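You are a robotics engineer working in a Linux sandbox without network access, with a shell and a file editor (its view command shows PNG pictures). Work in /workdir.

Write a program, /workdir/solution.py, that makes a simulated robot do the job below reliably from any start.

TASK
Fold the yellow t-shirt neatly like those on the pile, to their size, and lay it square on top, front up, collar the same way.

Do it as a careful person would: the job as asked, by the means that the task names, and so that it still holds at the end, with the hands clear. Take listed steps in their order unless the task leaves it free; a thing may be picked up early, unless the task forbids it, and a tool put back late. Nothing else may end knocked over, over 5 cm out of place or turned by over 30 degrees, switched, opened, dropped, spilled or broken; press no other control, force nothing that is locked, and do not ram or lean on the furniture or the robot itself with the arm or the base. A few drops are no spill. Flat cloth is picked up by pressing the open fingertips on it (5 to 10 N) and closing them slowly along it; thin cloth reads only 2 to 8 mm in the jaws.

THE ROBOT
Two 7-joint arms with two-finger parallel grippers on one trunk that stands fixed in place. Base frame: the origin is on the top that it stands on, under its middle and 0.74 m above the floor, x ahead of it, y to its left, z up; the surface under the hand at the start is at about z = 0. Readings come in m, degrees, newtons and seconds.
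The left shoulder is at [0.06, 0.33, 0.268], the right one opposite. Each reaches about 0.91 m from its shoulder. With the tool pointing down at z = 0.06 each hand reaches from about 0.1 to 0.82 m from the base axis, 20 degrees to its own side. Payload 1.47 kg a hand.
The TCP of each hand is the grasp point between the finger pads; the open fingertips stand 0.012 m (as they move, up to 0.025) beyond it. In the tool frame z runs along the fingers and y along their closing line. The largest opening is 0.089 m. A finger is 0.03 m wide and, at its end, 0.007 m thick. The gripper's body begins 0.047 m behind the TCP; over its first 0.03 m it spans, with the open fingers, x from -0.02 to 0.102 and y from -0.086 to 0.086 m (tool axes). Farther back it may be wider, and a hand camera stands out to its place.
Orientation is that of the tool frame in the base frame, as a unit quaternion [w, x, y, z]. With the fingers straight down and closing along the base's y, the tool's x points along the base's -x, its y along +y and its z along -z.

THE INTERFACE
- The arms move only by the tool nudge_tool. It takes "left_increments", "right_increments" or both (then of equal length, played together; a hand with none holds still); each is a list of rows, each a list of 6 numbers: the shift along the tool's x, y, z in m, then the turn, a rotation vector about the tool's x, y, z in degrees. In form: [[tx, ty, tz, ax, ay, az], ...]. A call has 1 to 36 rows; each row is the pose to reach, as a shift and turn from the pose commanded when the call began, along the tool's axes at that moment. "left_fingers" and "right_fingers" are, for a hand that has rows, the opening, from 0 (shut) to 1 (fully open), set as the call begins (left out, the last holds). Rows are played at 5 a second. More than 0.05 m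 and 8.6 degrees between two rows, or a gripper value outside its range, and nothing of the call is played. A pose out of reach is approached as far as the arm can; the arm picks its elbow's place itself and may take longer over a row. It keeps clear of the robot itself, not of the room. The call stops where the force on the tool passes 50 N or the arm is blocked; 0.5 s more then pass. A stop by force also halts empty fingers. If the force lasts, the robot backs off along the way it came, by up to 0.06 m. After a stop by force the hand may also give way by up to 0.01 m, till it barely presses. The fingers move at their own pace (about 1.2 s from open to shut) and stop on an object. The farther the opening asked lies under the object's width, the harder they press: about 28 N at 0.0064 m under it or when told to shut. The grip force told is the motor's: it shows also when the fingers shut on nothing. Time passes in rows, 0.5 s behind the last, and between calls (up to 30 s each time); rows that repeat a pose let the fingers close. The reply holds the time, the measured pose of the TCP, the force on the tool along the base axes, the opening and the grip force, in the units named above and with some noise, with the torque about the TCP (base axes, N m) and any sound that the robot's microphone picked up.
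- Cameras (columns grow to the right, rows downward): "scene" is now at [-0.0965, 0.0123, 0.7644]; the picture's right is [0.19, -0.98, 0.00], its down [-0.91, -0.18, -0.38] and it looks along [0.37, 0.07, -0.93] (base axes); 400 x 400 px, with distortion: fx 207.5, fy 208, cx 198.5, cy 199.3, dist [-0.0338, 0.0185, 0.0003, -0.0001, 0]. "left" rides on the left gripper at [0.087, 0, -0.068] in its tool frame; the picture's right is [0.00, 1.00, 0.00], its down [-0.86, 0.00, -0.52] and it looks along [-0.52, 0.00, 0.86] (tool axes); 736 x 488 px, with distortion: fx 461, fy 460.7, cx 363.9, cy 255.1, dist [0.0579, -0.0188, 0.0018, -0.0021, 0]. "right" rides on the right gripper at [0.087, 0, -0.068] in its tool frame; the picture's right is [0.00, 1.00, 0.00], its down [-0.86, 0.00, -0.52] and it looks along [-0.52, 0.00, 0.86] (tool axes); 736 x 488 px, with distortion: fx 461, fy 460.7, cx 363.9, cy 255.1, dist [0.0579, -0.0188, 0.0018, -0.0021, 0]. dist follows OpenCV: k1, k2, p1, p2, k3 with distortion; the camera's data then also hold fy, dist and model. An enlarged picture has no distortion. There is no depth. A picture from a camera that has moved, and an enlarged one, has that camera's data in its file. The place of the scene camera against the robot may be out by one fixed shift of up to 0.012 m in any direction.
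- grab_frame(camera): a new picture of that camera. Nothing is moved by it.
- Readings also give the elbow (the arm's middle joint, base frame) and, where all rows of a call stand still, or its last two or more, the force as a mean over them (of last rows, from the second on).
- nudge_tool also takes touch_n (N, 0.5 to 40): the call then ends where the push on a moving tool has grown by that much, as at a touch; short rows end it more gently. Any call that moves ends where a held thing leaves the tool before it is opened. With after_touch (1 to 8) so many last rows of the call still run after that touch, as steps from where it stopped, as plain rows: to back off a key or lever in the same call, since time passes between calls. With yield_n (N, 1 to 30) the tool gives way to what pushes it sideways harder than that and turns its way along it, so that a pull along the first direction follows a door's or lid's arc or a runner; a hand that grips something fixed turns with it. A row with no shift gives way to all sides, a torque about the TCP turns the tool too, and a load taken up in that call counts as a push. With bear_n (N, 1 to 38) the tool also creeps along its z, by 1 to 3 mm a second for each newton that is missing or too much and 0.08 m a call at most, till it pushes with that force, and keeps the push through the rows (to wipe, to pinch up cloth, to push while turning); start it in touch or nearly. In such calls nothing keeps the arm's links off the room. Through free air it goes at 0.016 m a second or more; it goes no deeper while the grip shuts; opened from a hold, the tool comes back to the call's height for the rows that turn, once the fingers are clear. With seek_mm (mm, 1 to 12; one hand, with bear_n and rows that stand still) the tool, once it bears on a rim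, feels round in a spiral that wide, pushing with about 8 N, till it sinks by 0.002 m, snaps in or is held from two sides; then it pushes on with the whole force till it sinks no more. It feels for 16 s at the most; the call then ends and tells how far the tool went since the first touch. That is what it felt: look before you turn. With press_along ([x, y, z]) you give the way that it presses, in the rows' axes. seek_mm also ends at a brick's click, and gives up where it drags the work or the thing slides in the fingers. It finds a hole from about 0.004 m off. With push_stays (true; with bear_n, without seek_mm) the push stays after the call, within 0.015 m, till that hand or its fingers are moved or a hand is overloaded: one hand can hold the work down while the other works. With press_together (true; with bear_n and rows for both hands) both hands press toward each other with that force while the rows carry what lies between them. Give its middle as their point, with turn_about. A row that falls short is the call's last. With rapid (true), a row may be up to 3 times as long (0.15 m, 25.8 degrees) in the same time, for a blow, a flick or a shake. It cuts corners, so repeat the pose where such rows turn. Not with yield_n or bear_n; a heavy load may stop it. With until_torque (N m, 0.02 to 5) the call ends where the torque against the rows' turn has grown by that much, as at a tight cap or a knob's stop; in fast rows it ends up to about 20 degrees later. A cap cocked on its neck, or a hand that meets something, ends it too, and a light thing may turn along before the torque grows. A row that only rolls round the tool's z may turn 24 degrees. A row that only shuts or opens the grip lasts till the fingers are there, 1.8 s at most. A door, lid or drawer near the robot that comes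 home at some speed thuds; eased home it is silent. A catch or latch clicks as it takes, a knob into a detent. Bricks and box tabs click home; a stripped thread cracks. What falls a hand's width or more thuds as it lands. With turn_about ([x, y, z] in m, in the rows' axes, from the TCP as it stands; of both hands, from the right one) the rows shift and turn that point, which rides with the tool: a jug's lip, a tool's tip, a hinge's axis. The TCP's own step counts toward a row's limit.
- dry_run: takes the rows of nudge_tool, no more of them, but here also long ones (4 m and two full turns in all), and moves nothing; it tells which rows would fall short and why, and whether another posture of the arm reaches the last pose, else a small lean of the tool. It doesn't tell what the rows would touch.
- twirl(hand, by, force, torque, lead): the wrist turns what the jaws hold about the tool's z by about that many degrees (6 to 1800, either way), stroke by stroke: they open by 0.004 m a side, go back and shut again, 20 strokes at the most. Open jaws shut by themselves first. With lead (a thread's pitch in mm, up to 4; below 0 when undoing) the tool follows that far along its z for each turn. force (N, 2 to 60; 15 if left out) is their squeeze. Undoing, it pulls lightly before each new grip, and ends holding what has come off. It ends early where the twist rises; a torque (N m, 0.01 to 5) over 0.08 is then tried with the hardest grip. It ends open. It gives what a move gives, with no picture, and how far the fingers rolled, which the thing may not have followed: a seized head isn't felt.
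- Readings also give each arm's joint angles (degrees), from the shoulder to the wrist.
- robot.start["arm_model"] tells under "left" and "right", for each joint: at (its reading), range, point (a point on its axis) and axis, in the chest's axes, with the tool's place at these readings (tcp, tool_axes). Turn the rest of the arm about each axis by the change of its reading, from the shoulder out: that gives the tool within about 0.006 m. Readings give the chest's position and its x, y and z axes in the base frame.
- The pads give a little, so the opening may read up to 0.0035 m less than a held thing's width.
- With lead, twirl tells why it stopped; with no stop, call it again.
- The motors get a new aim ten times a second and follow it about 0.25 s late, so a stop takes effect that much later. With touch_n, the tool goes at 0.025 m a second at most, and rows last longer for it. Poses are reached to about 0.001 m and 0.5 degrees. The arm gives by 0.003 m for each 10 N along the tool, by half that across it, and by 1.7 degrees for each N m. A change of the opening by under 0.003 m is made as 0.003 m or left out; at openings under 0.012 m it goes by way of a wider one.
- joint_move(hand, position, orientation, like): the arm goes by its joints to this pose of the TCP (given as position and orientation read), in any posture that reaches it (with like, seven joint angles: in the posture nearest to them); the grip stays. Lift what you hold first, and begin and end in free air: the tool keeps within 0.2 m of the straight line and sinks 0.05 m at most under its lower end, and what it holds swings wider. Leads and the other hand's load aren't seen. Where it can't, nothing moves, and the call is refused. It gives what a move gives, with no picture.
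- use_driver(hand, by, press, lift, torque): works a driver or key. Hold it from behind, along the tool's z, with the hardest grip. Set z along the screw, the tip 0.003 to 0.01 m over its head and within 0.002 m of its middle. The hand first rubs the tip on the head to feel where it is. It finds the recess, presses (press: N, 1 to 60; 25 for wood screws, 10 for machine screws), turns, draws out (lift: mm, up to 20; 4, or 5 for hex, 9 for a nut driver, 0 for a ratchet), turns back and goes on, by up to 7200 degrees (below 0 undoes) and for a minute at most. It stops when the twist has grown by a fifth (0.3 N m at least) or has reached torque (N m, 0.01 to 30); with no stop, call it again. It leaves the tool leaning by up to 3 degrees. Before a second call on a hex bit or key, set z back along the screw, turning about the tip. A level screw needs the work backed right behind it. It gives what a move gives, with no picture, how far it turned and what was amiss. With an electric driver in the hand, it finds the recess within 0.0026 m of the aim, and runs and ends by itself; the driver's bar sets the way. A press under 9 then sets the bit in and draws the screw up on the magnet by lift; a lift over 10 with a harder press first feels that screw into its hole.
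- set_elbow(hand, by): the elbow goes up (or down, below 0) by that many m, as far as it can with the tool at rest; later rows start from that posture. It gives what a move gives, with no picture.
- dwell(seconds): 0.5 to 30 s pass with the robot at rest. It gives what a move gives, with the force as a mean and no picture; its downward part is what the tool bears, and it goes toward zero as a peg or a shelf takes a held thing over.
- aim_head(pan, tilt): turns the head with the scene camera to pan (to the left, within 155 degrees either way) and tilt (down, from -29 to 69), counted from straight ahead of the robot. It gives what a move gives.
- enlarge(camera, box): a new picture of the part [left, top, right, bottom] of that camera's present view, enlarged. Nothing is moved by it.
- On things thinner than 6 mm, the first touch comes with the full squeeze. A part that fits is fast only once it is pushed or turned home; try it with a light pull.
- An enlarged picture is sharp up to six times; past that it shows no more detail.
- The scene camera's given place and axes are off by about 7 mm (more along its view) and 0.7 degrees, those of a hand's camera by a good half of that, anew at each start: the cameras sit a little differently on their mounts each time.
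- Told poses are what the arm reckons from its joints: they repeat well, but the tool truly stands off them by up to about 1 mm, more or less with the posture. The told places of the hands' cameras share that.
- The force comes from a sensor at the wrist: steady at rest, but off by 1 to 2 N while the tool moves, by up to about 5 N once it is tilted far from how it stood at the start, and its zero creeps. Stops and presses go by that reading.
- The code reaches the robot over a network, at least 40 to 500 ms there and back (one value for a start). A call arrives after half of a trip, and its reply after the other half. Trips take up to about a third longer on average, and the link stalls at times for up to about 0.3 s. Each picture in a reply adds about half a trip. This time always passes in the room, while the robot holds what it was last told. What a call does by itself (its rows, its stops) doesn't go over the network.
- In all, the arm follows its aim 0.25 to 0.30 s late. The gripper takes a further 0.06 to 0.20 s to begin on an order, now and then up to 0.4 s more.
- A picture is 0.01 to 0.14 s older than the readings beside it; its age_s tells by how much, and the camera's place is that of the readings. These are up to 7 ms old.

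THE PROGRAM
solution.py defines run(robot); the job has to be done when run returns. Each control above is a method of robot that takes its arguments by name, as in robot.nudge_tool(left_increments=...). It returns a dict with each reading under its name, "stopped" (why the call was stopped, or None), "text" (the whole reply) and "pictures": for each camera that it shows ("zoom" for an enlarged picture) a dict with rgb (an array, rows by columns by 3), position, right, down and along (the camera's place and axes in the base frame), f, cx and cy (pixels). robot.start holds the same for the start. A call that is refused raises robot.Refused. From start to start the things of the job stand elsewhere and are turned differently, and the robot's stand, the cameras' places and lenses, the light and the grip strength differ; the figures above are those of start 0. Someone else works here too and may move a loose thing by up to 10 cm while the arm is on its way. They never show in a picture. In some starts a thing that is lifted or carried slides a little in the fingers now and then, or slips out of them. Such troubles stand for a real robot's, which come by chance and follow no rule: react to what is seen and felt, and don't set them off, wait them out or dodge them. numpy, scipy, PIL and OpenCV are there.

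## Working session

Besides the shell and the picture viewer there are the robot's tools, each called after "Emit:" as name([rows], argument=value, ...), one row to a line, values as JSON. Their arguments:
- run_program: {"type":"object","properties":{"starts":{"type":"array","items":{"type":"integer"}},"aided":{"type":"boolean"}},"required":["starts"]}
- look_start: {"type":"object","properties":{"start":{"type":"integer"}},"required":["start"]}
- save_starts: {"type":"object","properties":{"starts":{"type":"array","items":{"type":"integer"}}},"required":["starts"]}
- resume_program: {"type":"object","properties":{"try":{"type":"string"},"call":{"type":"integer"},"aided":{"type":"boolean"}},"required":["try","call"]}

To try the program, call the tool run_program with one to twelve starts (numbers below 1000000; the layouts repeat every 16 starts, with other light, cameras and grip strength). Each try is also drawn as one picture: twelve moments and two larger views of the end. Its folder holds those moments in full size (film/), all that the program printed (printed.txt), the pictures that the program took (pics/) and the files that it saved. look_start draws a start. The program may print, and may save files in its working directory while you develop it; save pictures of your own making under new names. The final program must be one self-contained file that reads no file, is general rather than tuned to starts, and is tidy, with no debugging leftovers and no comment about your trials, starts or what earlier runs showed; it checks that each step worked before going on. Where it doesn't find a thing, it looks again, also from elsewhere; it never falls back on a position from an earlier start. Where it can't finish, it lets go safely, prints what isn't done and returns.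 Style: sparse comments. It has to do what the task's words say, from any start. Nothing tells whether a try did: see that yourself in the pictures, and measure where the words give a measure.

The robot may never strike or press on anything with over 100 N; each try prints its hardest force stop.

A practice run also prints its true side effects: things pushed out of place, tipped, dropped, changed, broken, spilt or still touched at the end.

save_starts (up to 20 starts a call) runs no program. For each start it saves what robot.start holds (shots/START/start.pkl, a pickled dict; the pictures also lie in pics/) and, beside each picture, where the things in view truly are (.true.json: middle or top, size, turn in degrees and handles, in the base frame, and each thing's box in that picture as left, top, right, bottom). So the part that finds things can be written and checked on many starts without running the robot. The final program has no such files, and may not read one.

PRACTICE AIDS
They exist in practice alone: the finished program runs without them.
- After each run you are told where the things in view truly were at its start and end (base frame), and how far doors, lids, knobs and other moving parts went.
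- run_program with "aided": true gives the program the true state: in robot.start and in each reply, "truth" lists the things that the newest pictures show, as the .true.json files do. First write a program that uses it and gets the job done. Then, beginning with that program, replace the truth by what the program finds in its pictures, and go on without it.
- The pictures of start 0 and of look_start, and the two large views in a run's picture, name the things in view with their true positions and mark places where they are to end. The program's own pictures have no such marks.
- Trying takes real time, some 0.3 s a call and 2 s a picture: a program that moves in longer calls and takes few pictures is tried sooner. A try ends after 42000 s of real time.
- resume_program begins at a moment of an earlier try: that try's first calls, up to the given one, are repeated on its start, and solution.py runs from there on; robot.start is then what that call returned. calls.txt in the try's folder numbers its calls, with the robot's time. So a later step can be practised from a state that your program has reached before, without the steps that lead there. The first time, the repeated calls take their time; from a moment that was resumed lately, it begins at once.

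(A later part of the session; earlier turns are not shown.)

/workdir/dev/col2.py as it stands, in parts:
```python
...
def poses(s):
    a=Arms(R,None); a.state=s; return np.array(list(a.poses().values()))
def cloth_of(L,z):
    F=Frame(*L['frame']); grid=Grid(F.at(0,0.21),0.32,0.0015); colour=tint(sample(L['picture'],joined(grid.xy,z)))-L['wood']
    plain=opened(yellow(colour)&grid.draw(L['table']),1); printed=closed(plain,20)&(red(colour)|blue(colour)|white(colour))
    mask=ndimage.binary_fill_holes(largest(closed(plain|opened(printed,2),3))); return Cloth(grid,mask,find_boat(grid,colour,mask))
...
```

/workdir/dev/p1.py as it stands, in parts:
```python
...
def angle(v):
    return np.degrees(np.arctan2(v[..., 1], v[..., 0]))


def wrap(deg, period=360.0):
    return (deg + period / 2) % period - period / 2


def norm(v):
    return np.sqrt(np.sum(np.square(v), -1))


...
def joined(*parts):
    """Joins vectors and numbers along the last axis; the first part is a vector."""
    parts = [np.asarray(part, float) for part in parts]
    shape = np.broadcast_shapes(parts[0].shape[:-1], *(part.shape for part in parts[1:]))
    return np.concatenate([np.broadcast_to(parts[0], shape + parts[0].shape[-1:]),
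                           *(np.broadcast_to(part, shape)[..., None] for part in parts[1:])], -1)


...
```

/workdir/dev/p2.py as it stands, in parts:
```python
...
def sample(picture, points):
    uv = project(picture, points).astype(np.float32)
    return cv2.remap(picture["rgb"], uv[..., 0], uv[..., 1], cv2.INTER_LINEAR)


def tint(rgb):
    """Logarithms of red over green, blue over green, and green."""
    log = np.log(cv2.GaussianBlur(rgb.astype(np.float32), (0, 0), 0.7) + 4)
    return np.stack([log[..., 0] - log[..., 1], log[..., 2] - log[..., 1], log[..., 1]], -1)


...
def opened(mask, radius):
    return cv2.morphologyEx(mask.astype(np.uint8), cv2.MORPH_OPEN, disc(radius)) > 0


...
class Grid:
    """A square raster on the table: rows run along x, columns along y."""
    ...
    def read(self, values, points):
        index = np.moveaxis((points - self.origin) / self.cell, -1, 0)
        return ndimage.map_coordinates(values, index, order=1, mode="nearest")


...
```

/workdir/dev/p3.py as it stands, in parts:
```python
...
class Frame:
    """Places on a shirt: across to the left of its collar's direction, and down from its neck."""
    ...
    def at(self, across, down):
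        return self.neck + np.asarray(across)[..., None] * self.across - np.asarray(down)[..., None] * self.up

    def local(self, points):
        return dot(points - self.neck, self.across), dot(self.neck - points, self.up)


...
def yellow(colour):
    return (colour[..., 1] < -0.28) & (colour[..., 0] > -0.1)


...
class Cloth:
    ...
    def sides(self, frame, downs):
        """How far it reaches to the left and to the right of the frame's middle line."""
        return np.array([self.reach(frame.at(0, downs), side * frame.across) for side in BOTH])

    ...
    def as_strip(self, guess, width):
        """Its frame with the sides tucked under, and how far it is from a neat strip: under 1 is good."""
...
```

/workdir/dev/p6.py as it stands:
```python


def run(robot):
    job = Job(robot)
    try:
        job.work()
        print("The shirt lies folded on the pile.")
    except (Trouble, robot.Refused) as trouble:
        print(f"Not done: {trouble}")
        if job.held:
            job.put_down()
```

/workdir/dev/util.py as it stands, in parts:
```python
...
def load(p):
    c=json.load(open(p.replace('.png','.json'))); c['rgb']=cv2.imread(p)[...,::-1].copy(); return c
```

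Emit:
run_program(starts=[101,102,103,104,105,107,108,109,110,111,112,114], aided=false)

```text
start 101: the program ran to its end; ended at 306 s after 141 calls; force stops 0; side effects: none; picture: runs/018_start101/film.png
truly, at the start (base frame, m): yellow t-shirt middle [0.357, 0.056, 0.031], its own corners (two of the hem, then the upper outer ends) [[0.39, 0.064, 0.008], [0.366, 0.074, 0.001], [0.31, 0.149, 0.001], [0.373, -0.046, 0.002]], the middle of its top edge [0.312, 0.045, 0.002], 21% lying open; folded blue t-shirt middle [0.325, 0.365, 0.031], turned 119.0 degrees; folded green t-shirt middle [0.319, 0.36, 0.01], turned 117.0 degrees
truly, at the end (base frame, m): yellow t-shirt middle [0.335, 0.375, 0.055], its own corners (two of the hem, then the upper outer ends) [[0.297, 0.327, 0.046], [0.256, 0.37, 0.05], [0.285, 0.309, 0.053], [0.289, 0.362, 0.048]], the middle of its top edge [0.235, 0.305, 0.043], 29% lying open; folded blue t-shirt middle [0.325, 0.365, 0.031], turned 119.0 degrees; folded green t-shirt middle [0.319, 0.36, 0.01], turned 117.0 degrees
The shirt lies folded on the pile.

start 102: the program ran to its end; ended at 226 s after 122 calls; force stops 0; side effects: none; picture: runs/018_start102/film.png
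truly, at the start (base frame, m): yellow t-shirt middle [0.294, -0.147, 0.031], its own corners (two of the hem, then the upper outer ends) [[0.282, -0.179, 0.008], [0.304, -0.163, 0.001], [0.397, -0.156, 0.001], [0.199, -0.104, 0.002]], the middle of its top edge [0.308, -0.102, 0.002], 21% lying open; folded blue t-shirt middle [0.412, -0.389, 0.031], turned -59.0 degrees; folded green t-shirt middle [0.419, -0.382, 0.01], turned -62.0 degrees
truly, at the end (base frame, m): yellow t-shirt middle [0.395, -0.398, 0.056], its own corners (two of the hem, then the upper outer ends) [[0.431, -0.352, 0.052], [0.468, -0.373, 0.048], [0.403, -0.308, 0.056], [0.427, -0.371, 0.052]], the middle of its top edge [0.496, -0.335, 0.043], 27% lying open; folded blue t-shirt middle [0.412, -0.389, 0.031], turned -59.0 degrees; folded green t-shirt middle [0.419, -0.382, 0.01], turned -62.0 degrees
The shirt lies folded on the pile.

start 103: the program ran to its end; ended at 232 s after 122 calls; force stops 0; side effects: none; picture: runs/018_start103/film.png
truly, at the start (base frame, m): yellow t-shirt middle [0.196, -0.092, 0.031], its own corners (two of the hem, then the upper outer ends) [[0.176, -0.12, 0.008], [0.201, -0.11, 0.001], [0.293, -0.129, 0.001], [0.116, -0.026, 0.002]], the middle of its top edge [0.222, -0.053, 0.002], 21% lying open; folded blue t-shirt middle [0.377, -0.327, 0.031], turned -27.0 degrees; folded green t-shirt middle [0.376, -0.313, 0.01], turned -29.0 degrees
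truly, at the end (base frame, m): yellow t-shirt middle [0.37, -0.34, 0.055], its own corners (two of the hem, then the upper outer ends) [[0.358, -0.261, 0.048], [0.432, -0.296, 0.053], [0.368, -0.295, 0.058], [0.417, -0.276, 0.046]], the middle of its top edge [0.428, -0.239, 0.043], 30% lying open; folded blue t-shirt middle [0.377, -0.327, 0.031], turned -27.0 degrees; folded green t-shirt middle [0.377, -0.313, 0.01], turned -29.0 degrees
The shirt lies folded on the pile.

start 104: the program ran to its end; ended at 254 s after 135 calls; force stops 0; side effects: none; picture: runs/018_start104/film.png
truly, at the start (base frame, m): yellow t-shirt middle [0.304, -0.205, 0.031], its own corners (two of the hem, then the upper outer ends) [[0.338, -0.199, 0.008], [0.313, -0.188, 0.001], [0.26, -0.111, 0.001], [0.316, -0.308, 0.002]], the middle of its top edge [0.259, -0.216, 0.002], 21% lying open; folded blue t-shirt middle [0.335, 0.12, 0.031], turned 58.0 degrees; folded green t-shirt middle [0.327, 0.118, 0.01], turned 55.0 degrees
truly, at the end (base frame, m): yellow t-shirt middle [0.345, 0.111, 0.053], its own corners (two of the hem, then the upper outer ends) [[0.247, 0.113, 0.05], [0.314, 0.221, 0.048], [0.281, 0.079, 0.064], [0.315, 0.16, 0.047]], the middle of its top edge [0.245, 0.177, 0.043], 30% lying open; folded blue t-shirt middle [0.336, 0.12, 0.031], turned 58.0 degrees; folded green t-shirt middle [0.327, 0.118, 0.01], turned 55.0 degrees
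The shirt lies folded on the pile.

start 105: the program ran to its end; ended at 276 s after 148 calls; force stops 0; side effects: none; picture: runs/018_start105/film.png
truly, at the start (base frame, m): yellow t-shirt middle [0.211, -0.178, 0.031], its own corners (two of the hem, then the upper outer ends) [[0.242, -0.165, 0.008], [0.217, -0.159, 0.001], [0.15, -0.094, 0.001], [0.242, -0.276, 0.002]], the middle of its top edge [0.168, -0.196, 0.002], 22% lying open; folded blue t-shirt middle [0.233, 0.129, 0.031], turned 78.0 degrees; folded green t-shirt middle [0.223, 0.131, 0.01], turned 76.0 degrees
truly, at the end (base frame, m): yellow t-shirt middle [0.247, 0.13, 0.054], its own corners (two of the hem, then the upper outer ends) [[0.163, 0.095, 0.057], [0.188, 0.185, 0.05], [0.174, 0.102, 0.06], [0.207, 0.147, 0.047]], the middle of its top edge [0.128, 0.155, 0.043], 29% lying open; folded blue t-shirt middle [0.233, 0.129, 0.031], turned 78.0 degrees; folded green t-shirt middle [0.223, 0.131, 0.01], turned 76.0 degrees
The shirt lies folded on the pile.

start 107: the program ran to its end; ended at 326 s after 153 calls; force stops 0; side effects: none; picture: runs/018_start107/film.png
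truly, at the start (base frame, m): yellow t-shirt middle [0.306, -0.014, 0.031], its own corners (two of the hem, then the upper outer ends) [[0.339, -0.012, 0.008], [0.316, 0.002, 0.001], [0.272, 0.084, 0.001], [0.306, -0.118, 0.002]], the middle of its top edge [0.259, -0.019, 0.002], 22% lying open; folded blue t-shirt middle [0.301, 0.326, 0.031], turned 92.0 degrees; folded green t-shirt middle [0.291, 0.321, 0.01], turned 90.0 degrees
truly, at the end (base frame, m): yellow t-shirt middle [0.314, 0.327, 0.053], its own corners (two of the hem, then the upper outer ends) [[0.231, 0.28, 0.043], [0.24, 0.382, 0.048], [0.263, 0.277, 0.057], [0.252, 0.357, 0.052]], the middle of its top edge [0.198, 0.322, 0.044], 29% lying open; folded blue t-shirt middle [0.302, 0.326, 0.031], turned 92.0 degrees; folded green t-shirt middle [0.291, 0.321, 0.01], turned 90.0 degrees
The shirt lies folded on the pile.

start 108: the program ran to its end; ended at 340 s after 160 calls; force stops 0; side effects: none; picture: runs/018_start108/film.png
truly, at the start (base frame, m): yellow t-shirt middle [0.267, -0.053, 0.031], its own corners (two of the hem, then the upper outer ends) [[0.299, -0.04, 0.008], [0.273, -0.034, 0.001], [0.206, 0.032, 0.001], [0.297, -0.152, 0.002]], the middle of its top edge [0.224, -0.071, 0.002], 21% lying open; folded blue t-shirt middle [0.281, 0.277, 0.031], turned 92.0 degrees; folded green t-shirt middle [0.271, 0.272, 0.01], turned 90.0 degrees
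truly, at the end (base frame, m): yellow t-shirt middle [0.294, 0.278, 0.054], its own corners (two of the hem, then the upper outer ends) [[0.223, 0.244, 0.048], [0.195, 0.336, 0.051], [0.242, 0.236, 0.063], [0.223, 0.291, 0.049]], the middle of its top edge [0.184, 0.291, 0.043], 29% lying open; folded blue t-shirt middle [0.281, 0.277, 0.031], turned 92.0 degrees; folded green t-shirt middle [0.271, 0.272, 0.01], turned 90.0 degrees
The shirt lies folded on the pile.

start 109: the program ran to its end; ended at 295 s after 143 calls; force stops 0; side effects: none; picture: runs/018_start109/film.png
truly, at the start (base frame, m): yellow t-shirt middle [0.208, 0.156, 0.031], its own corners (two of the hem, then the upper outer ends) [[0.18, 0.137, 0.008], [0.207, 0.137, 0.001], [0.286, 0.086, 0.001], [0.158, 0.246, 0.002]], the middle of its top edge [0.247, 0.183, 0.002], 22% lying open; folded blue t-shirt middle [0.261, -0.158, 0.031], turned -90.0 degrees; folded green t-shirt middle [0.271, -0.154, 0.01], turned -92.0 degrees
truly, at the end (base frame, m): yellow t-shirt middle [0.243, -0.164, 0.053], its own corners (two of the hem, then the upper outer ends) [[0.316, -0.107, 0.051], [0.31, -0.191, 0.049], [0.313, -0.12, 0.044], [0.292, -0.218, 0.064]], the middle of its top edge [0.366, -0.16, 0.043], 28% lying open; folded blue t-shirt middle [0.261, -0.158, 0.031], turned -90.0 degrees; folded green t-shirt middle [0.271, -0.154, 0.01], turned -92.0 degrees
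The shirt lies folded on the pile.

start 110: the program ran to its end; ended at 283 s after 145 calls; force stops 0; side effects: none; picture: runs/018_start110/film.png
truly, at the start (base frame, m): yellow t-shirt middle [0.288, -0.153, 0.031], its own corners (two of the hem, then the upper outer ends) [[0.32, -0.143, 0.008], [0.295, -0.136, 0.001], [0.233, -0.065, 0.001], [0.312, -0.254, 0.002]], the middle of its top edge [0.244, -0.169, 0.002], 21% lying open; folded blue t-shirt middle [0.273, 0.079, 0.031], turned 113.0 degrees; folded green t-shirt middle [0.266, 0.071, 0.01], turned 110.0 degrees
truly, at the end (base frame, m): yellow t-shirt middle [0.286, 0.081, 0.055], its own corners (two of the hem, then the upper outer ends) [[0.249, 0.028, 0.048], [0.191, 0.115, 0.046], [0.256, 0.003, 0.069], [0.226, 0.049, 0.043]], the middle of its top edge [0.172, 0.043, 0.043], 30% lying open; folded blue t-shirt middle [0.274, 0.079, 0.031], turned 113.0 degrees; folded green t-shirt middle [0.266, 0.071, 0.01], turned 110.0 degrees
The shirt lies folded on the pile.

start 111: the program ran to its end; ended at 294 s after 134 calls; force stops 0; side effects: none; picture: runs/018_start111/film.png
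truly, at the start (base frame, m): yellow t-shirt middle [0.291, 0.259, 0.031], its own corners (two of the hem, then the upper outer ends) [[0.258, 0.25, 0.008], [0.283, 0.242, 0.001], [0.343, 0.17, 0.001], [0.27, 0.361, 0.002]], the middle of its top edge [0.336, 0.274, 0.002], 22% lying open; folded blue t-shirt middle [0.264, -0.048, 0.031], turned -74.0 degrees; folded green t-shirt middle [0.274, -0.036, 0.01], turned -77.0 degrees
truly, at the end (base frame, m): yellow t-shirt middle [0.246, -0.057, 0.054], its own corners (two of the hem, then the upper outer ends) [[0.291, 0.005, 0.05], [0.325, -0.05, 0.048], [0.258, -0.014, 0.055], [0.327, -0.085, 0.062]], the middle of its top edge [0.365, -0.038, 0.043], 29% lying open; folded blue t-shirt middle [0.264, -0.048, 0.031], turned -74.0 degrees; folded green t-shirt middle [0.274, -0.036, 0.01], turned -77.0 degrees
The shirt lies folded on the pile.

start 112: the program ran to its end; ended at 320 s after 142 calls; force stops 0; side effects: none; picture: runs/018_start112/film.png
truly, at the start (base frame, m): yellow t-shirt middle [0.257, 0.192, 0.031], its own corners (two of the hem, then the upper outer ends) [[0.227, 0.175, 0.008], [0.254, 0.173, 0.001], [0.329, 0.116, 0.001], [0.214, 0.286, 0.002]], the middle of its top edge [0.297, 0.216, 0.002], 21% lying open; folded blue t-shirt middle [0.219, -0.158, 0.031], turned -90.0 degrees; folded green t-shirt middle [0.229, -0.155, 0.01], turned -92.0 degrees
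truly, at the end (base frame, m): yellow t-shirt middle [0.196, -0.161, 0.054], its own corners (two of the hem, then the upper outer ends) [[0.269, -0.1, 0.043], [0.264, -0.199, 0.051], [0.251, -0.127, 0.047], [0.249, -0.209, 0.065]], the middle of its top edge [0.319, -0.165, 0.043], 29% lying open; folded blue t-shirt middle [0.219, -0.158, 0.031], turned -90.0 degrees; folded green t-shirt middle [0.229, -0.155, 0.01], turned -92.0 degrees
The shirt lies folded on the pile.

start 114: the program ran to its end; ended at 256 s after 146 calls; force stops 0; side effects: none; picture: runs/018_start114/film.png
truly, at the start (base frame, m): yellow t-shirt middle [0.373, 0.003, 0.031], its own corners (two of the hem, then the upper outer ends) [[0.407, 0.001, 0.008], [0.386, 0.017, 0.001], [0.353, 0.105, 0.001], [0.358, -0.1, 0.002]], the middle of its top edge [0.326, 0.004, 0.002], 21% lying open; folded blue t-shirt middle [0.302, 0.289, 0.031], turned 74.0 degrees; folded green t-shirt middle [0.293, 0.288, 0.01], turned 71.0 degrees
truly, at the end (base frame, m): yellow t-shirt middle [0.313, 0.284, 0.054], its own corners (two of the hem, then the upper outer ends) [[0.245, 0.267, 0.054], [0.26, 0.325, 0.048], [0.256, 0.279, 0.049], [0.248, 0.331, 0.054]], the middle of its top edge [0.197, 0.318, 0.045], 31% lying open; folded blue t-shirt middle [0.302, 0.289, 0.031], turned 74.0 degrees; folded green t-shirt middle [0.293, 0.288, 0.01], turned 71.0 degrees
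The shirt lies folded on the pile.
```

```bash
cd /workdir; grep "FLAWS packet\|TROUBLE\|MOVED" runs/018_*/log.txt | cut -c1-150; python3 dev/pho.py 018 101,102,103,104,105,107,108,109,110,111,112,114 "a top" 4
```

```text
runs/018_start101/log.txt:FLAWS packet [0.31  0.452 0.506 0.283 0.133]
runs/018_start102/log.txt:FLAWS packet [0.315 0.494 0.006 0.379 0.206]
runs/018_start103/log.txt:FLAWS packet [0.842 0.882 0.094 0.283 0.005]
runs/018_start104/log.txt:FLAWS packet [0.543 0.562 0.407 0.19  0.034]
runs/018_start105/log.txt:FLAWS packet [0.35  0.414 0.364 0.259 0.049]
runs/018_start107/log.txt:FLAWS packet [0.237 0.317 0.336 0.231 0.059]
runs/018_start108/log.txt:FLAWS packet [0.508 0.685 0.142 0.227 0.269]
runs/018_start109/log.txt:FLAWS packet [0.273 0.205 0.069 0.513 0.031]
runs/018_start110/log.txt:FLAWS packet [0.407 0.506 0.333 0.101 0.234]
runs/018_start111/log.txt:FLAWS packet [0.161 0.247 0.045 0.451 0.117]
runs/018_start112/log.txt:FLAWS packet [0.213 0.475 0.057 0.5   0.185]
runs/018_start114/log.txt:FLAWS packet [0.641 0.668 0.453 0.264 0.211]
```

View /tmp/m.png

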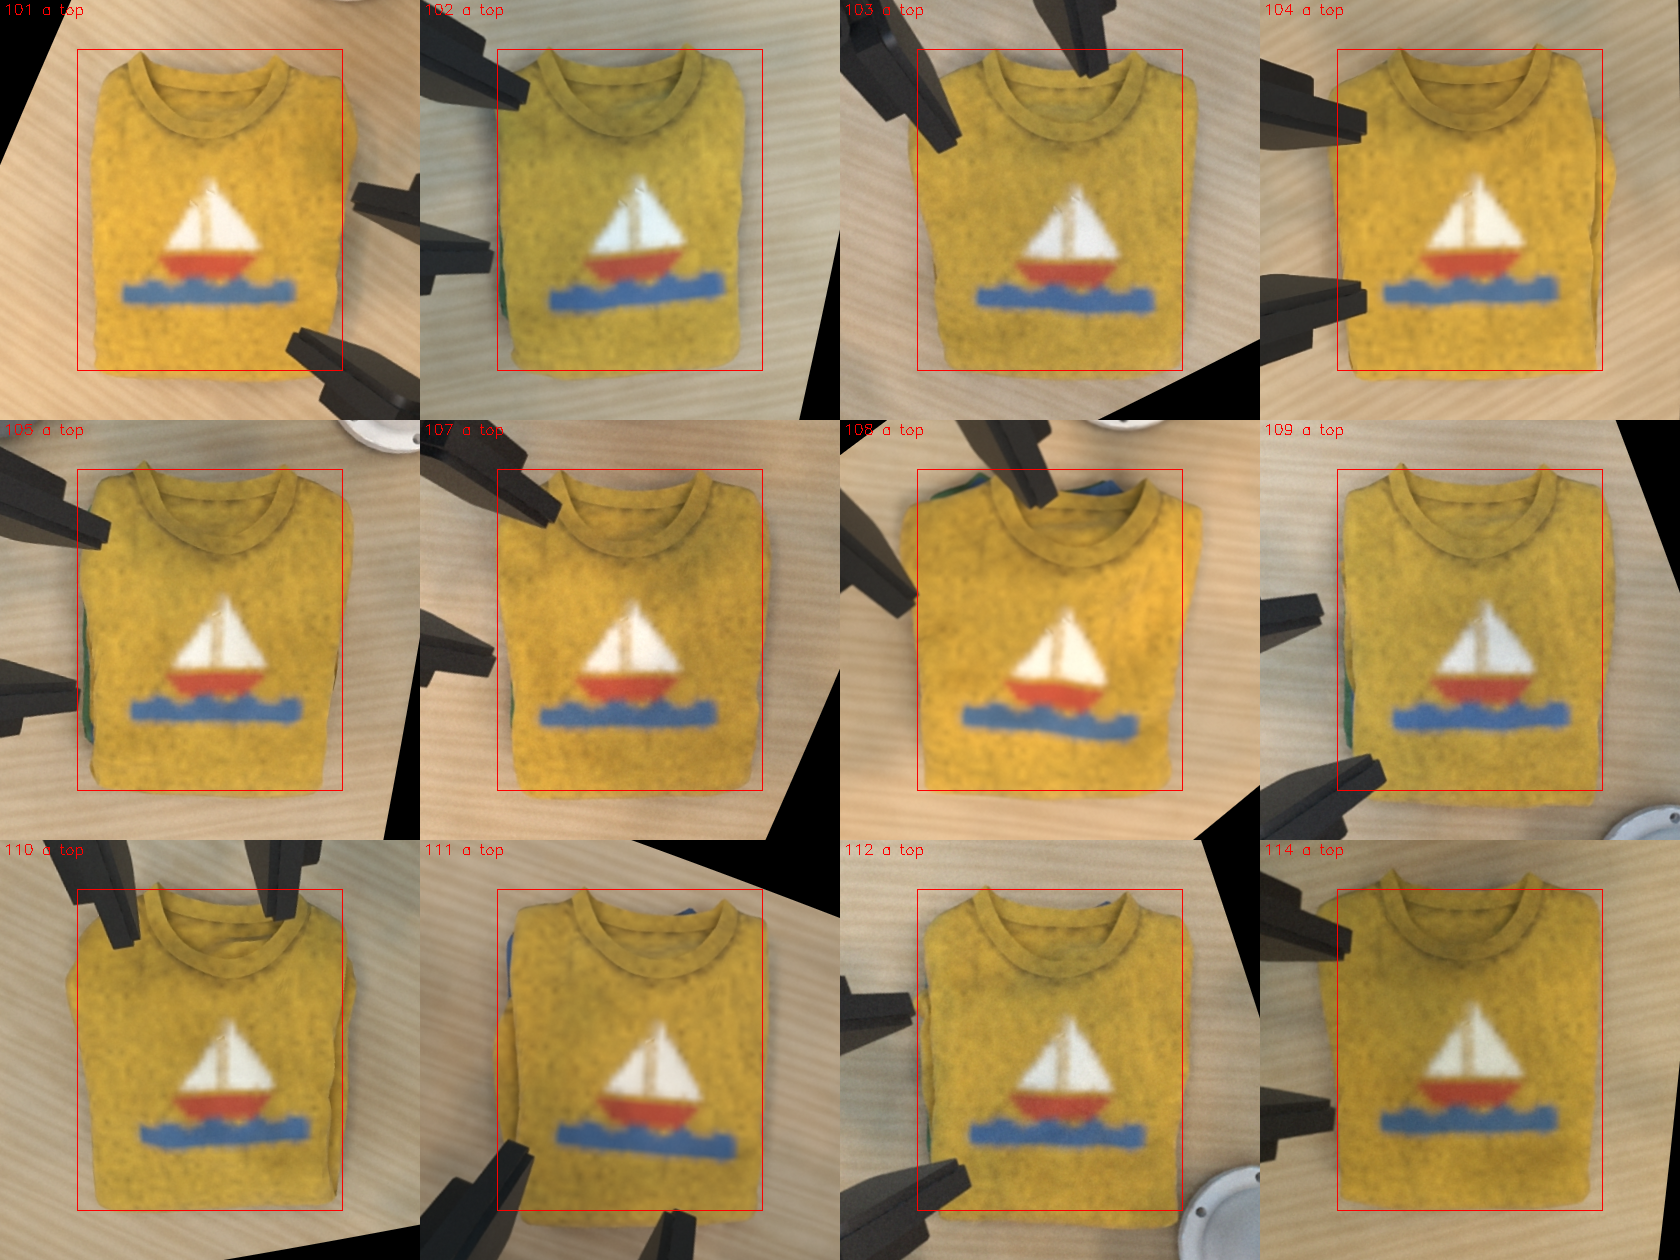

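```bash
cd /workdir; python3 dev/pho.py 018 101,102,103,104,105,107,108,109,110,111,112,114 "a 90,a -90" 4; python3 -c "
import cv2; a=cv2.imread('/tmp/m.png'); print(a.shape); cv2.imwrite('/tmp/m.png',cv2.resize(a,None,fx=0.75,fy=0.75,interpolation=cv2.INTER_AREA))"
```

```text
(2448, 2400, 3)
```

View /tmp/m.png

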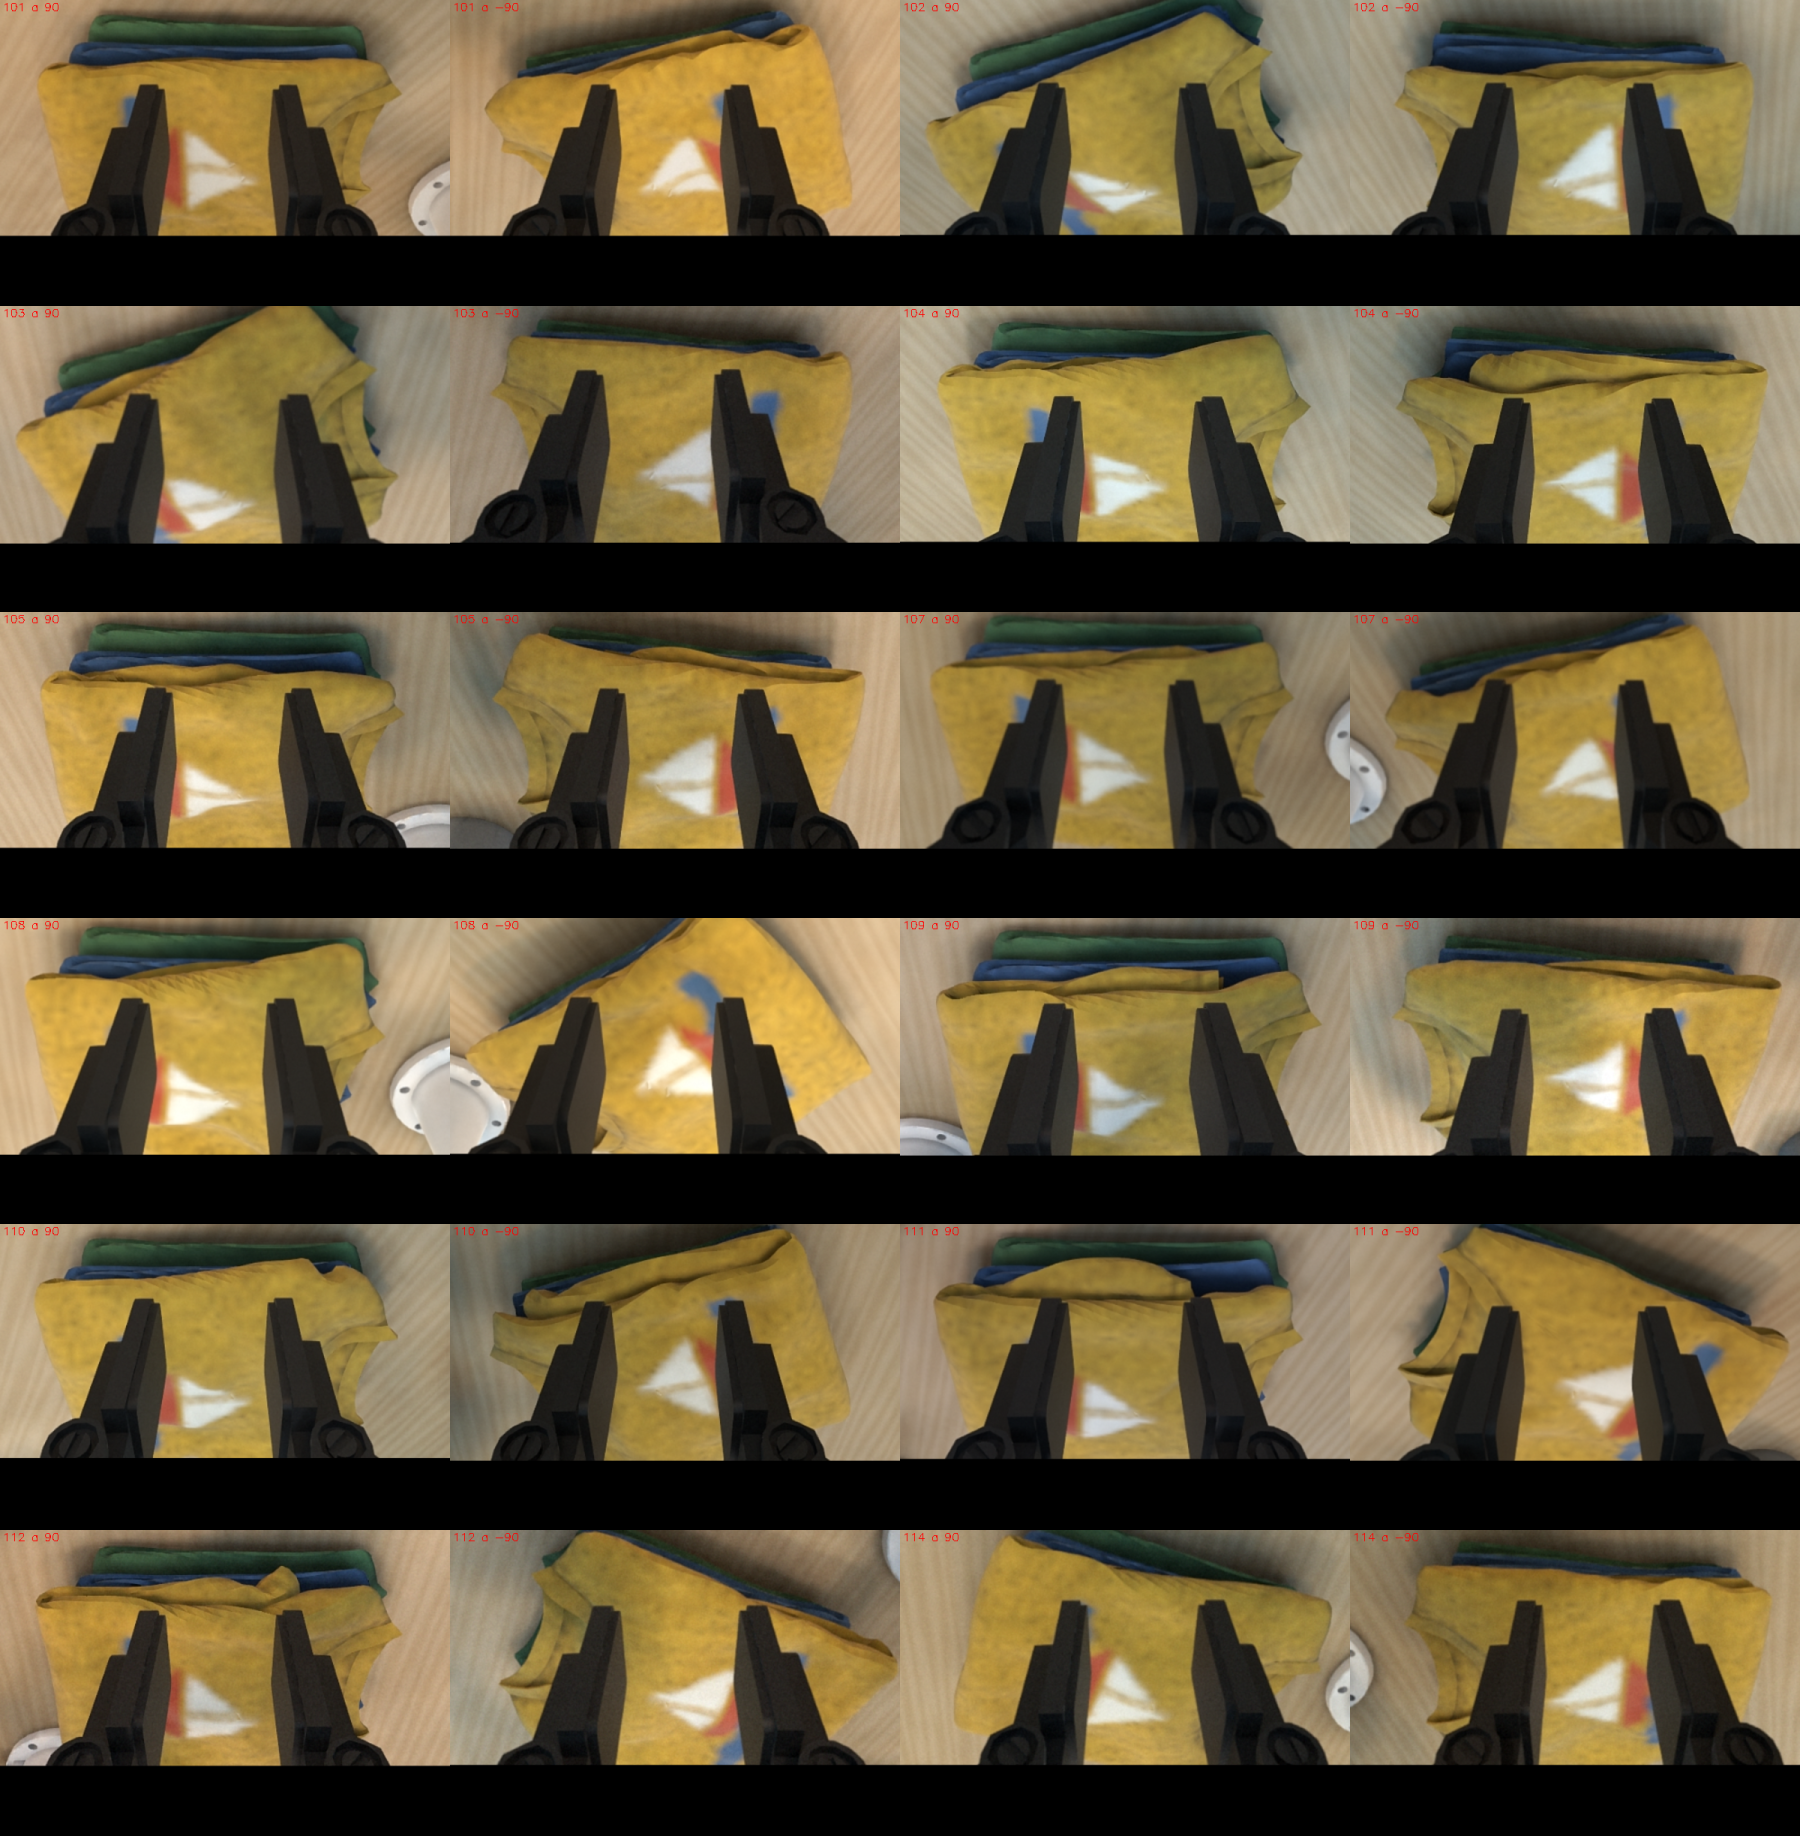

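```bash
cd /workdir/dev; mkdir -p old/e13; cp p?.py e13.py old/e13/; cat p1.py p2.py p3.py p4.py p5.py p6.py > old/final_e13.py; cp old/final_e13.py ../solution.py; cd ..; for d in runs/01[678]_*; do echo -n "${d#runs/} "; grep "FLAWS flat" $d/log.txt | python3 -c "
import sys,re
L=[[list(map(float,x.split())) for x in re.findall(r'\[(.*?)\]',l)] for l in sys.stdin]
print(len(L),'flat',['%.2f'%v for v in L[-2][0]],'strip',['%.2f'%v for v in L[-1][1]], 'cuffs-as-strip %.1f'%max(L[0][1]) if len(L)>2 else '')" | tr -d "'"; done
```

```text
016_start33 3 flat [0.46, 0.12, 0.13, 0.28] strip [0.59, 0.16, 0.22, 0.31] cuffs-as-strip 2.9
016_start34 3 flat [0.55, 0.20, 0.13, 0.02] strip [0.52, 0.08, 0.46, 0.37] cuffs-as-strip 5.7
016_start40 3 flat [0.41, 0.12, 0.23, 0.03] strip [0.42, 0.20, 0.45, 0.45] cuffs-as-strip 3.2
016_start41 3 flat [0.36, 0.04, 0.07, 0.09] strip [0.41, 0.29, 0.35, 0.16] cuffs-as-strip 3.1
016_start42 2 flat [0.59, 0.04, 0.03, 0.17] strip [0.52, 0.27, 0.28, 0.29] 
016_start43 3 flat [0.27, 0.20, 0.00, 0.32] strip [0.44, 0.19, 0.27, 0.40] cuffs-as-strip 3.5
016_start44 2 flat [0.36, 0.20, 0.13, 0.35] strip [0.40, 0.29, 0.31, 0.08] 
016_start46 3 flat [0.32, 0.20, 0.20, 0.11] strip [0.48, 0.25, 0.36, 0.41] cuffs-as-strip 5.5
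016_start54 2 flat [0.64, 0.32, 0.10, 0.36] strip [0.57, 0.13, 0.30, 0.03] 
016_start55 2 flat [0.23, 0.12, 0.07, 0.12] strip [0.47, 0.13, 0.10, 0.27] 
016_start63 2 flat [0.36, 0.32, 0.13, 0.11] strip [0.68, 0.58, 0.07, 0.65] 
016_start70 2 flat [0.36, 0.12, 0.03, 0.07] strip [0.56, 0.17, 0.30, 0.34] 
017_start48 2 flat [0.73, 0.24, 0.30, 0.07] strip [0.34, 0.61, 0.06, 0.93] 
017_start51 3 flat [0.46, 0.12, 0.07, 0.14] strip [0.64, 0.17, 0.30, 0.31] cuffs-as-strip 5.6
017_start52 3 flat [0.91, 0.24, 0.17, 0.37] strip [0.44, 0.24, 0.33, 0.61] cuffs-as-strip 3.3
017_start53 3 flat [0.68, 0.24, 0.23, 0.46] strip [0.58, 0.14, 0.33, 0.10] cuffs-as-strip 3.4
017_start56 3 flat [0.23, 0.16, 0.10, 0.16] strip [0.50, 0.19, 0.38, 0.33] cuffs-as-strip 5.9
017_start59 2 flat [0.86, 0.08, 0.37, 0.00] strip [0.54, 0.47, 0.40, 0.42] 
017_start60 2 flat [0.64, 0.08, 0.30, 0.07] strip [0.56, 0.26, 0.48, 0.25] 
017_start61 2 flat [0.68, 0.24, 0.53, 0.30] strip [0.41, 0.49, 0.20, 0.27] 
017_start62 3 flat [0.41, 0.16, 0.37, 0.11] strip [0.32, 0.08, 0.25, 0.32] cuffs-as-strip 5.9
017_start71 2 flat [0.46, 0.20, 0.20, 0.27] strip [0.57, 0.17, 0.31, 0.59] 
017_start79 3 flat [0.18, 0.28, 0.13, 0.07] strip [0.45, 0.30, 0.13, 0.25] cuffs-as-strip 4.4
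017_start86 2 flat [0.50, 0.24, 0.13, 0.17] strip [0.59, 0.21, 0.26, 0.25] 
018_start101 2 flat [0.41, 0.08, 0.10, 0.01] strip [0.49, 0.25, 0.31, 0.02] 
018_start102 2 flat [0.46, 0.08, 0.07, 0.27] strip [0.71, 0.14, 0.10, 0.24] 
018_start103 2 flat [0.27, 0.28, 0.10, 0.02] strip [0.44, 0.28, 0.19, 0.38] 
018_start104 3 flat [0.41, 0.08, 0.17, 0.08] strip [0.31, 0.60, 0.42, 0.32] cuffs-as-strip 2.9
018_start105 2 flat [0.32, 0.12, 0.10, 0.30] strip [0.50, 0.36, 0.21, 0.40] 
018_start107 2 flat [0.73, 0.12, 0.10, 0.22] strip [0.52, 0.27, 0.31, 0.08] 
018_start108 3 flat [0.27, 0.00, 0.17, 0.14] strip [0.41, 0.22, 0.43, 0.29] cuffs-as-strip 4.4
018_start109 2 flat [0.73, 0.24, 0.27, 0.38] strip [0.49, 0.11, 0.26, 0.06] 
018_start110 2 flat [0.55, 0.04, 0.20, 0.30] strip [0.34, 0.19, 0.32, 0.67] 
018_start111 2 flat [0.27, 0.04, 0.10, 0.08] strip [0.47, 0.26, 0.24, 0.34] 
018_start112 2 flat [0.64, 0.20, 0.17, 0.03] strip [0.40, 0.58, 0.02, 0.14] 
018_start114 3 flat [0.41, 0.24, 0.13, 0.56] strip [0.57, 0.07, 0.37, 0.13] cuffs-as-strip 2.7
```

```bash
cd /workdir; python3 - <<'EOF'
import pickle,numpy as np
np.set_printoptions(precision=2,suppress=True,linewidth=200)
exec(''.join(open('/workdir/dev/'+f).read() for f in ('p1.py','p2.py','p3.py')))
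L=pickle.load(open('dev/layouts.pkl','rb'))
for n in range(16):
    l=L[n]; T=l['table']; c=T.mean(0); e=[T[1]-T[0],T[2]-T[1]]; e.sort(key=norm); h=wrap(angle(e[0]),180); F=Frame(c,h)
    loc=lambda p:np.array([-F.local(np.array(p[:2]))[1],F.local(np.array(p[:2]))[0]])
    a,b=(np.array(p[:2]) for p in l['Y']['own_corners'][2:])
    print(n,'table',c,'size',norm(np.array(e)),'h %.0f'%h,'| robot',loc((0,0)),'pile',loc(l['pile']),'%.0f'%wrap(l['p']-h),'shirt',loc(l['Y']['centre']),'%.0f'%wrap(angle(b-a)-h),'| base: pile',np.array(l['pile']),'%.0f'%wrap(l['p']),'shirt',np.array(l['Y']['centre'][:2]),'%.0f'%angle(b-a), 'dist %.2f'%norm(l['pile']-np.array(l['Y']['centre'][:2])))
EOF
```

```text
0 table [0.31 0.08] size [0.8  1.21] h 1 | robot [-0.31 -0.08] pile [-0.09 -0.24] -1 shirt [-0.05  0.11] 123 | base: pile [ 0.22 -0.16] 0 shirt [0.26 0.19] 124 dist 0.35
1 table [0.25 0.05] size [0.8  1.22] h 0 | robot [-0.25 -0.05] pile [0.04 0.23] 166 shirt [ 0.04 -0.02] -47 | base: pile [0.29 0.28] 166 shirt [0.29 0.03] -47 dist 0.25
2 table [0.23 0.06] size [0.78 1.2 ] h 0 | robot [-0.23 -0.06] pile [0.07 0.23] 164 shirt [ 0.14 -0.05] -89 | base: pile [0.3  0.29] 164 shirt [0.37 0.  ] -89 dist 0.29
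3 table [ 0.24 -0.04] size [0.78 1.19] h -1 | robot [-0.24  0.04] pile [0.1  0.27] -156 shirt [ 0.05 -0.08] -75 | base: pile [0.34 0.23] -157 shirt [ 0.29 -0.12] -76 dist 0.36
4 table [0.23 0.06] size [0.81 1.22] h 0 | robot [-0.23 -0.06] pile [0.09 0.25] -177 shirt [ 0.02 -0.08] -58 | base: pile [0.31 0.31] -177 shirt [ 0.24 -0.02] -58 dist 0.34
5 table [0.24 0.05] size [0.82 1.23] h 1 | robot [-0.24 -0.04] pile [0.09 0.32] -152 shirt [0.11 0.01] -73 | base: pile [0.33 0.36] -151 shirt [0.36 0.06] -72 dist 0.31
6 table [ 0.3  -0.12] size [0.79 1.19] h 46 | robot [-0.13  0.3 ] pile [-0.11 -0.27] -15 shirt [-0.02 -0.02] 120 | base: pile [ 0.41 -0.39] 31 shirt [ 0.29 -0.15] 165 dist 0.27
7 table [ 0.23 -0.05] size [0.78 1.2 ] h 45 | robot [-0.13  0.2 ] pile [-0.09 -0.3 ] 18 shirt [-0.05 -0.01] 105 | base: pile [ 0.38 -0.33] 63 shirt [ 0.2  -0.09] 150 dist 0.30
8 table [ 0.25 -0.17] size [0.81 1.23] h 0 | robot [-0.25  0.17] pile [0.08 0.29] 148 shirt [ 0.05 -0.04] -74 | base: pile [0.34 0.12] 148 shirt [ 0.3 -0.2] -74 dist 0.33
9 table [ 0.2 -0.1] size [0.8  1.22] h 0 | robot [-0.2  0.1] pile [0.04 0.23] 168 shirt [ 0.01 -0.08] -63 | base: pile [0.23 0.13] 168 shirt [ 0.21 -0.18] -63 dist 0.31
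10 table [ 0.18 -0.01] size [0.81 1.23] h 0 | robot [-0.18  0.01] pile [0.12 0.28] -161 shirt [0.1  0.02] -68 | base: pile [0.29 0.27] -161 shirt [0.28 0.01] -68 dist 0.25
11 table [ 0.18 -0.01] size [0.81 1.23] h 0 | robot [-0.18  0.01] pile [0.12 0.34] -178 shirt [ 0.13 -0.  ] -80 | base: pile [0.3  0.33] -178 shirt [ 0.31 -0.01] -80 dist 0.34
12 table [ 0.12 -0.03] size [0.79 1.21] h 0 | robot [-0.12  0.03] pile [0.16 0.31] -178 shirt [ 0.14 -0.02] -64 | base: pile [0.28 0.28] -178 shirt [ 0.27 -0.05] -64 dist 0.33
13 table [0.32 0.11] size [0.79 1.19] h 0 | robot [-0.32 -0.11] pile [-0.06 -0.27] 0 shirt [-0.11  0.04] 129 | base: pile [ 0.26 -0.16] 0 shirt [0.21 0.16] 129 dist 0.32
14 table [ 0.24 -0.12] size [0.79 1.2 ] h 0 | robot [-0.24  0.12] pile [0.03 0.2 ] -157 shirt [ 0.05 -0.03] -67 | base: pile [0.27 0.08] -157 shirt [ 0.29 -0.15] -67 dist 0.23
15 table [0.34 0.22] size [0.79 1.2 ] h 0 | robot [-0.34 -0.22] pile [-0.07 -0.27] 16 shirt [-0.04  0.04] 111 | base: pile [ 0.26 -0.05] 16 shirt [0.29 0.26] 111 dist 0.31
```

```bash
cd /workdir; cat > dev/wid.py <<'EOF'
"""wid.py RUNGLOB: widths of strip and packet along the shirt"""
import sys,pickle,glob,numpy as np
exec(open('/workdir/dev/col2.py').read().split("rows=[]")[0])
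rows=[]
for d in sorted(glob.glob('/workdir/runs/'+sys.argv[1]+'_*')):
    D=pickle.load(open(d+'/data.pkl','rb')); C=D['calls']
    try: S=[l for l in D['looks'] if l['tag']=='strip'][-1]; E=[l for l in D['looks'] if l['tag']=='photo a top'][0]
    except IndexError: continue
    s=cloth_of(S,0.012); g=s.as_strip(s.boat,0.189)[0]; sw=s.sides(g,np.array([0.05,0.1,0.15,0.2,0.237,0.3,0.38])).sum(0)
    shut=[i for i,c_ in enumerate(C) if c_[1].get('left_fingers')==0 and c_[1].get('right_fingers')==0 and 'bear_n' in c_[1]]
    k=shut[-1]; q=poses(C[k][2]); P=Frame(*E['pile'][:2])
    grid=Grid(P.at(0,0.115),0.16,0.001); rgb=sample(E['picture'],joined(grid.xy,0.057)); col=tint(rgb); lit=rgb.max(-1)>70
    col-=np.median(col[lit&(norm(grid.xy-P.at(0,0.115))>0.155)],0); y=opened(yellow(col)&lit,2); a,dn=P.local(grid.xy[y])
    pw=[np.ptp(a[abs(dn-t)<0.004]) for t in (0.05,0.1,0.15,0.2,0.22)]
    hull=cv2.convexHull(grid.xy[y].astype(np.float32)); r=cv2.minAreaRect(hull)[1]
    row=np.r_[1000*np.r_[sw,norm(q[0,:2]-q[1,:2]),pw,min(r),max(r)],100*cv2.contourArea(hull)/r[0]/r[1]]; rows.append(row)
    print(d[-3:],' '.join('%4.0f'%v+(' |' if i in(6,7,12) else '') for i,v in enumerate(row)))
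print(np.median(rows,0))
EOF
python3 dev/wid.py 018; python3 - <<'EOF'
import pickle,cv2,numpy as np
ims=[]
for n in (101,102,103,104,107,108,109,111):
    D=pickle.load(open(f'/workdir/runs/018_start{n}/data.pkl','rb'))
    L=[l for l in D['looks'] if l['tag']=='hang stack'][0]; im=cv2.resize(L['picture']['rgb'],(450,450),interpolation=cv2.INTER_AREA); cv2.putText(im,str(n),(3,14),0,0.5,(255,0,0),1); ims.append(im)
cv2.imwrite('/tmp/m2.png',np.vstack([np.hstack(ims[:4]),np.hstack(ims[4:])])[...,::-1])
EOF
python3 dev/rect.py 018 "101,102,103,104,107,108,109,111:strip" -w 450
```

```text
101  168  169  168  169  171  173  175 |  127 |  184  182  175  167  146 |  188  231   91
102  162  163  166  167  166  165  165 |  120 |  175  171  167  163  159 |  176  235   93
103  166  168  170  174  174  177  181 |  123 |  202  197  178  174  167 |  204  233   89
104  175  169  168  176  180  182  186 |  135 |  169  199  185  177  175 |  203  236   90
105  166  164  162  172  173  175  175 |  126 |  177  185  175  165  163 |  192  236   91
107  174  169  165  171  174  174  167 |  125 |  191  188  174  172  165 |  193  232   91
108  174  174  169  172  172  173  177 |  123 |  213  196  181  173  174 |  213  228   88
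109  166  170  170  171  172  170  169 |  128 |  191  190  183  174  151 |  194  244   92
110  164  176  174  180  181  180  181 |  137 |  195  193  183  174  170 |  205  232   87
111  167  171  170  171  173  172  175 |  122 |  180  193  190  164  167 |  194  239   91
112  167  170  169  171  175  180  182 |  127 |  190  190  184  153  162 |  197  237   92
114  167  166  165  169  170  171  169 |  123 |  199  192  182  176  174 |  199  241   92
[167.  169.  168.5 171.  173.  173.5 175.  125.7 190.5 191.1 181.4 172.5 166.1 195.6 235.1  91.1]
```

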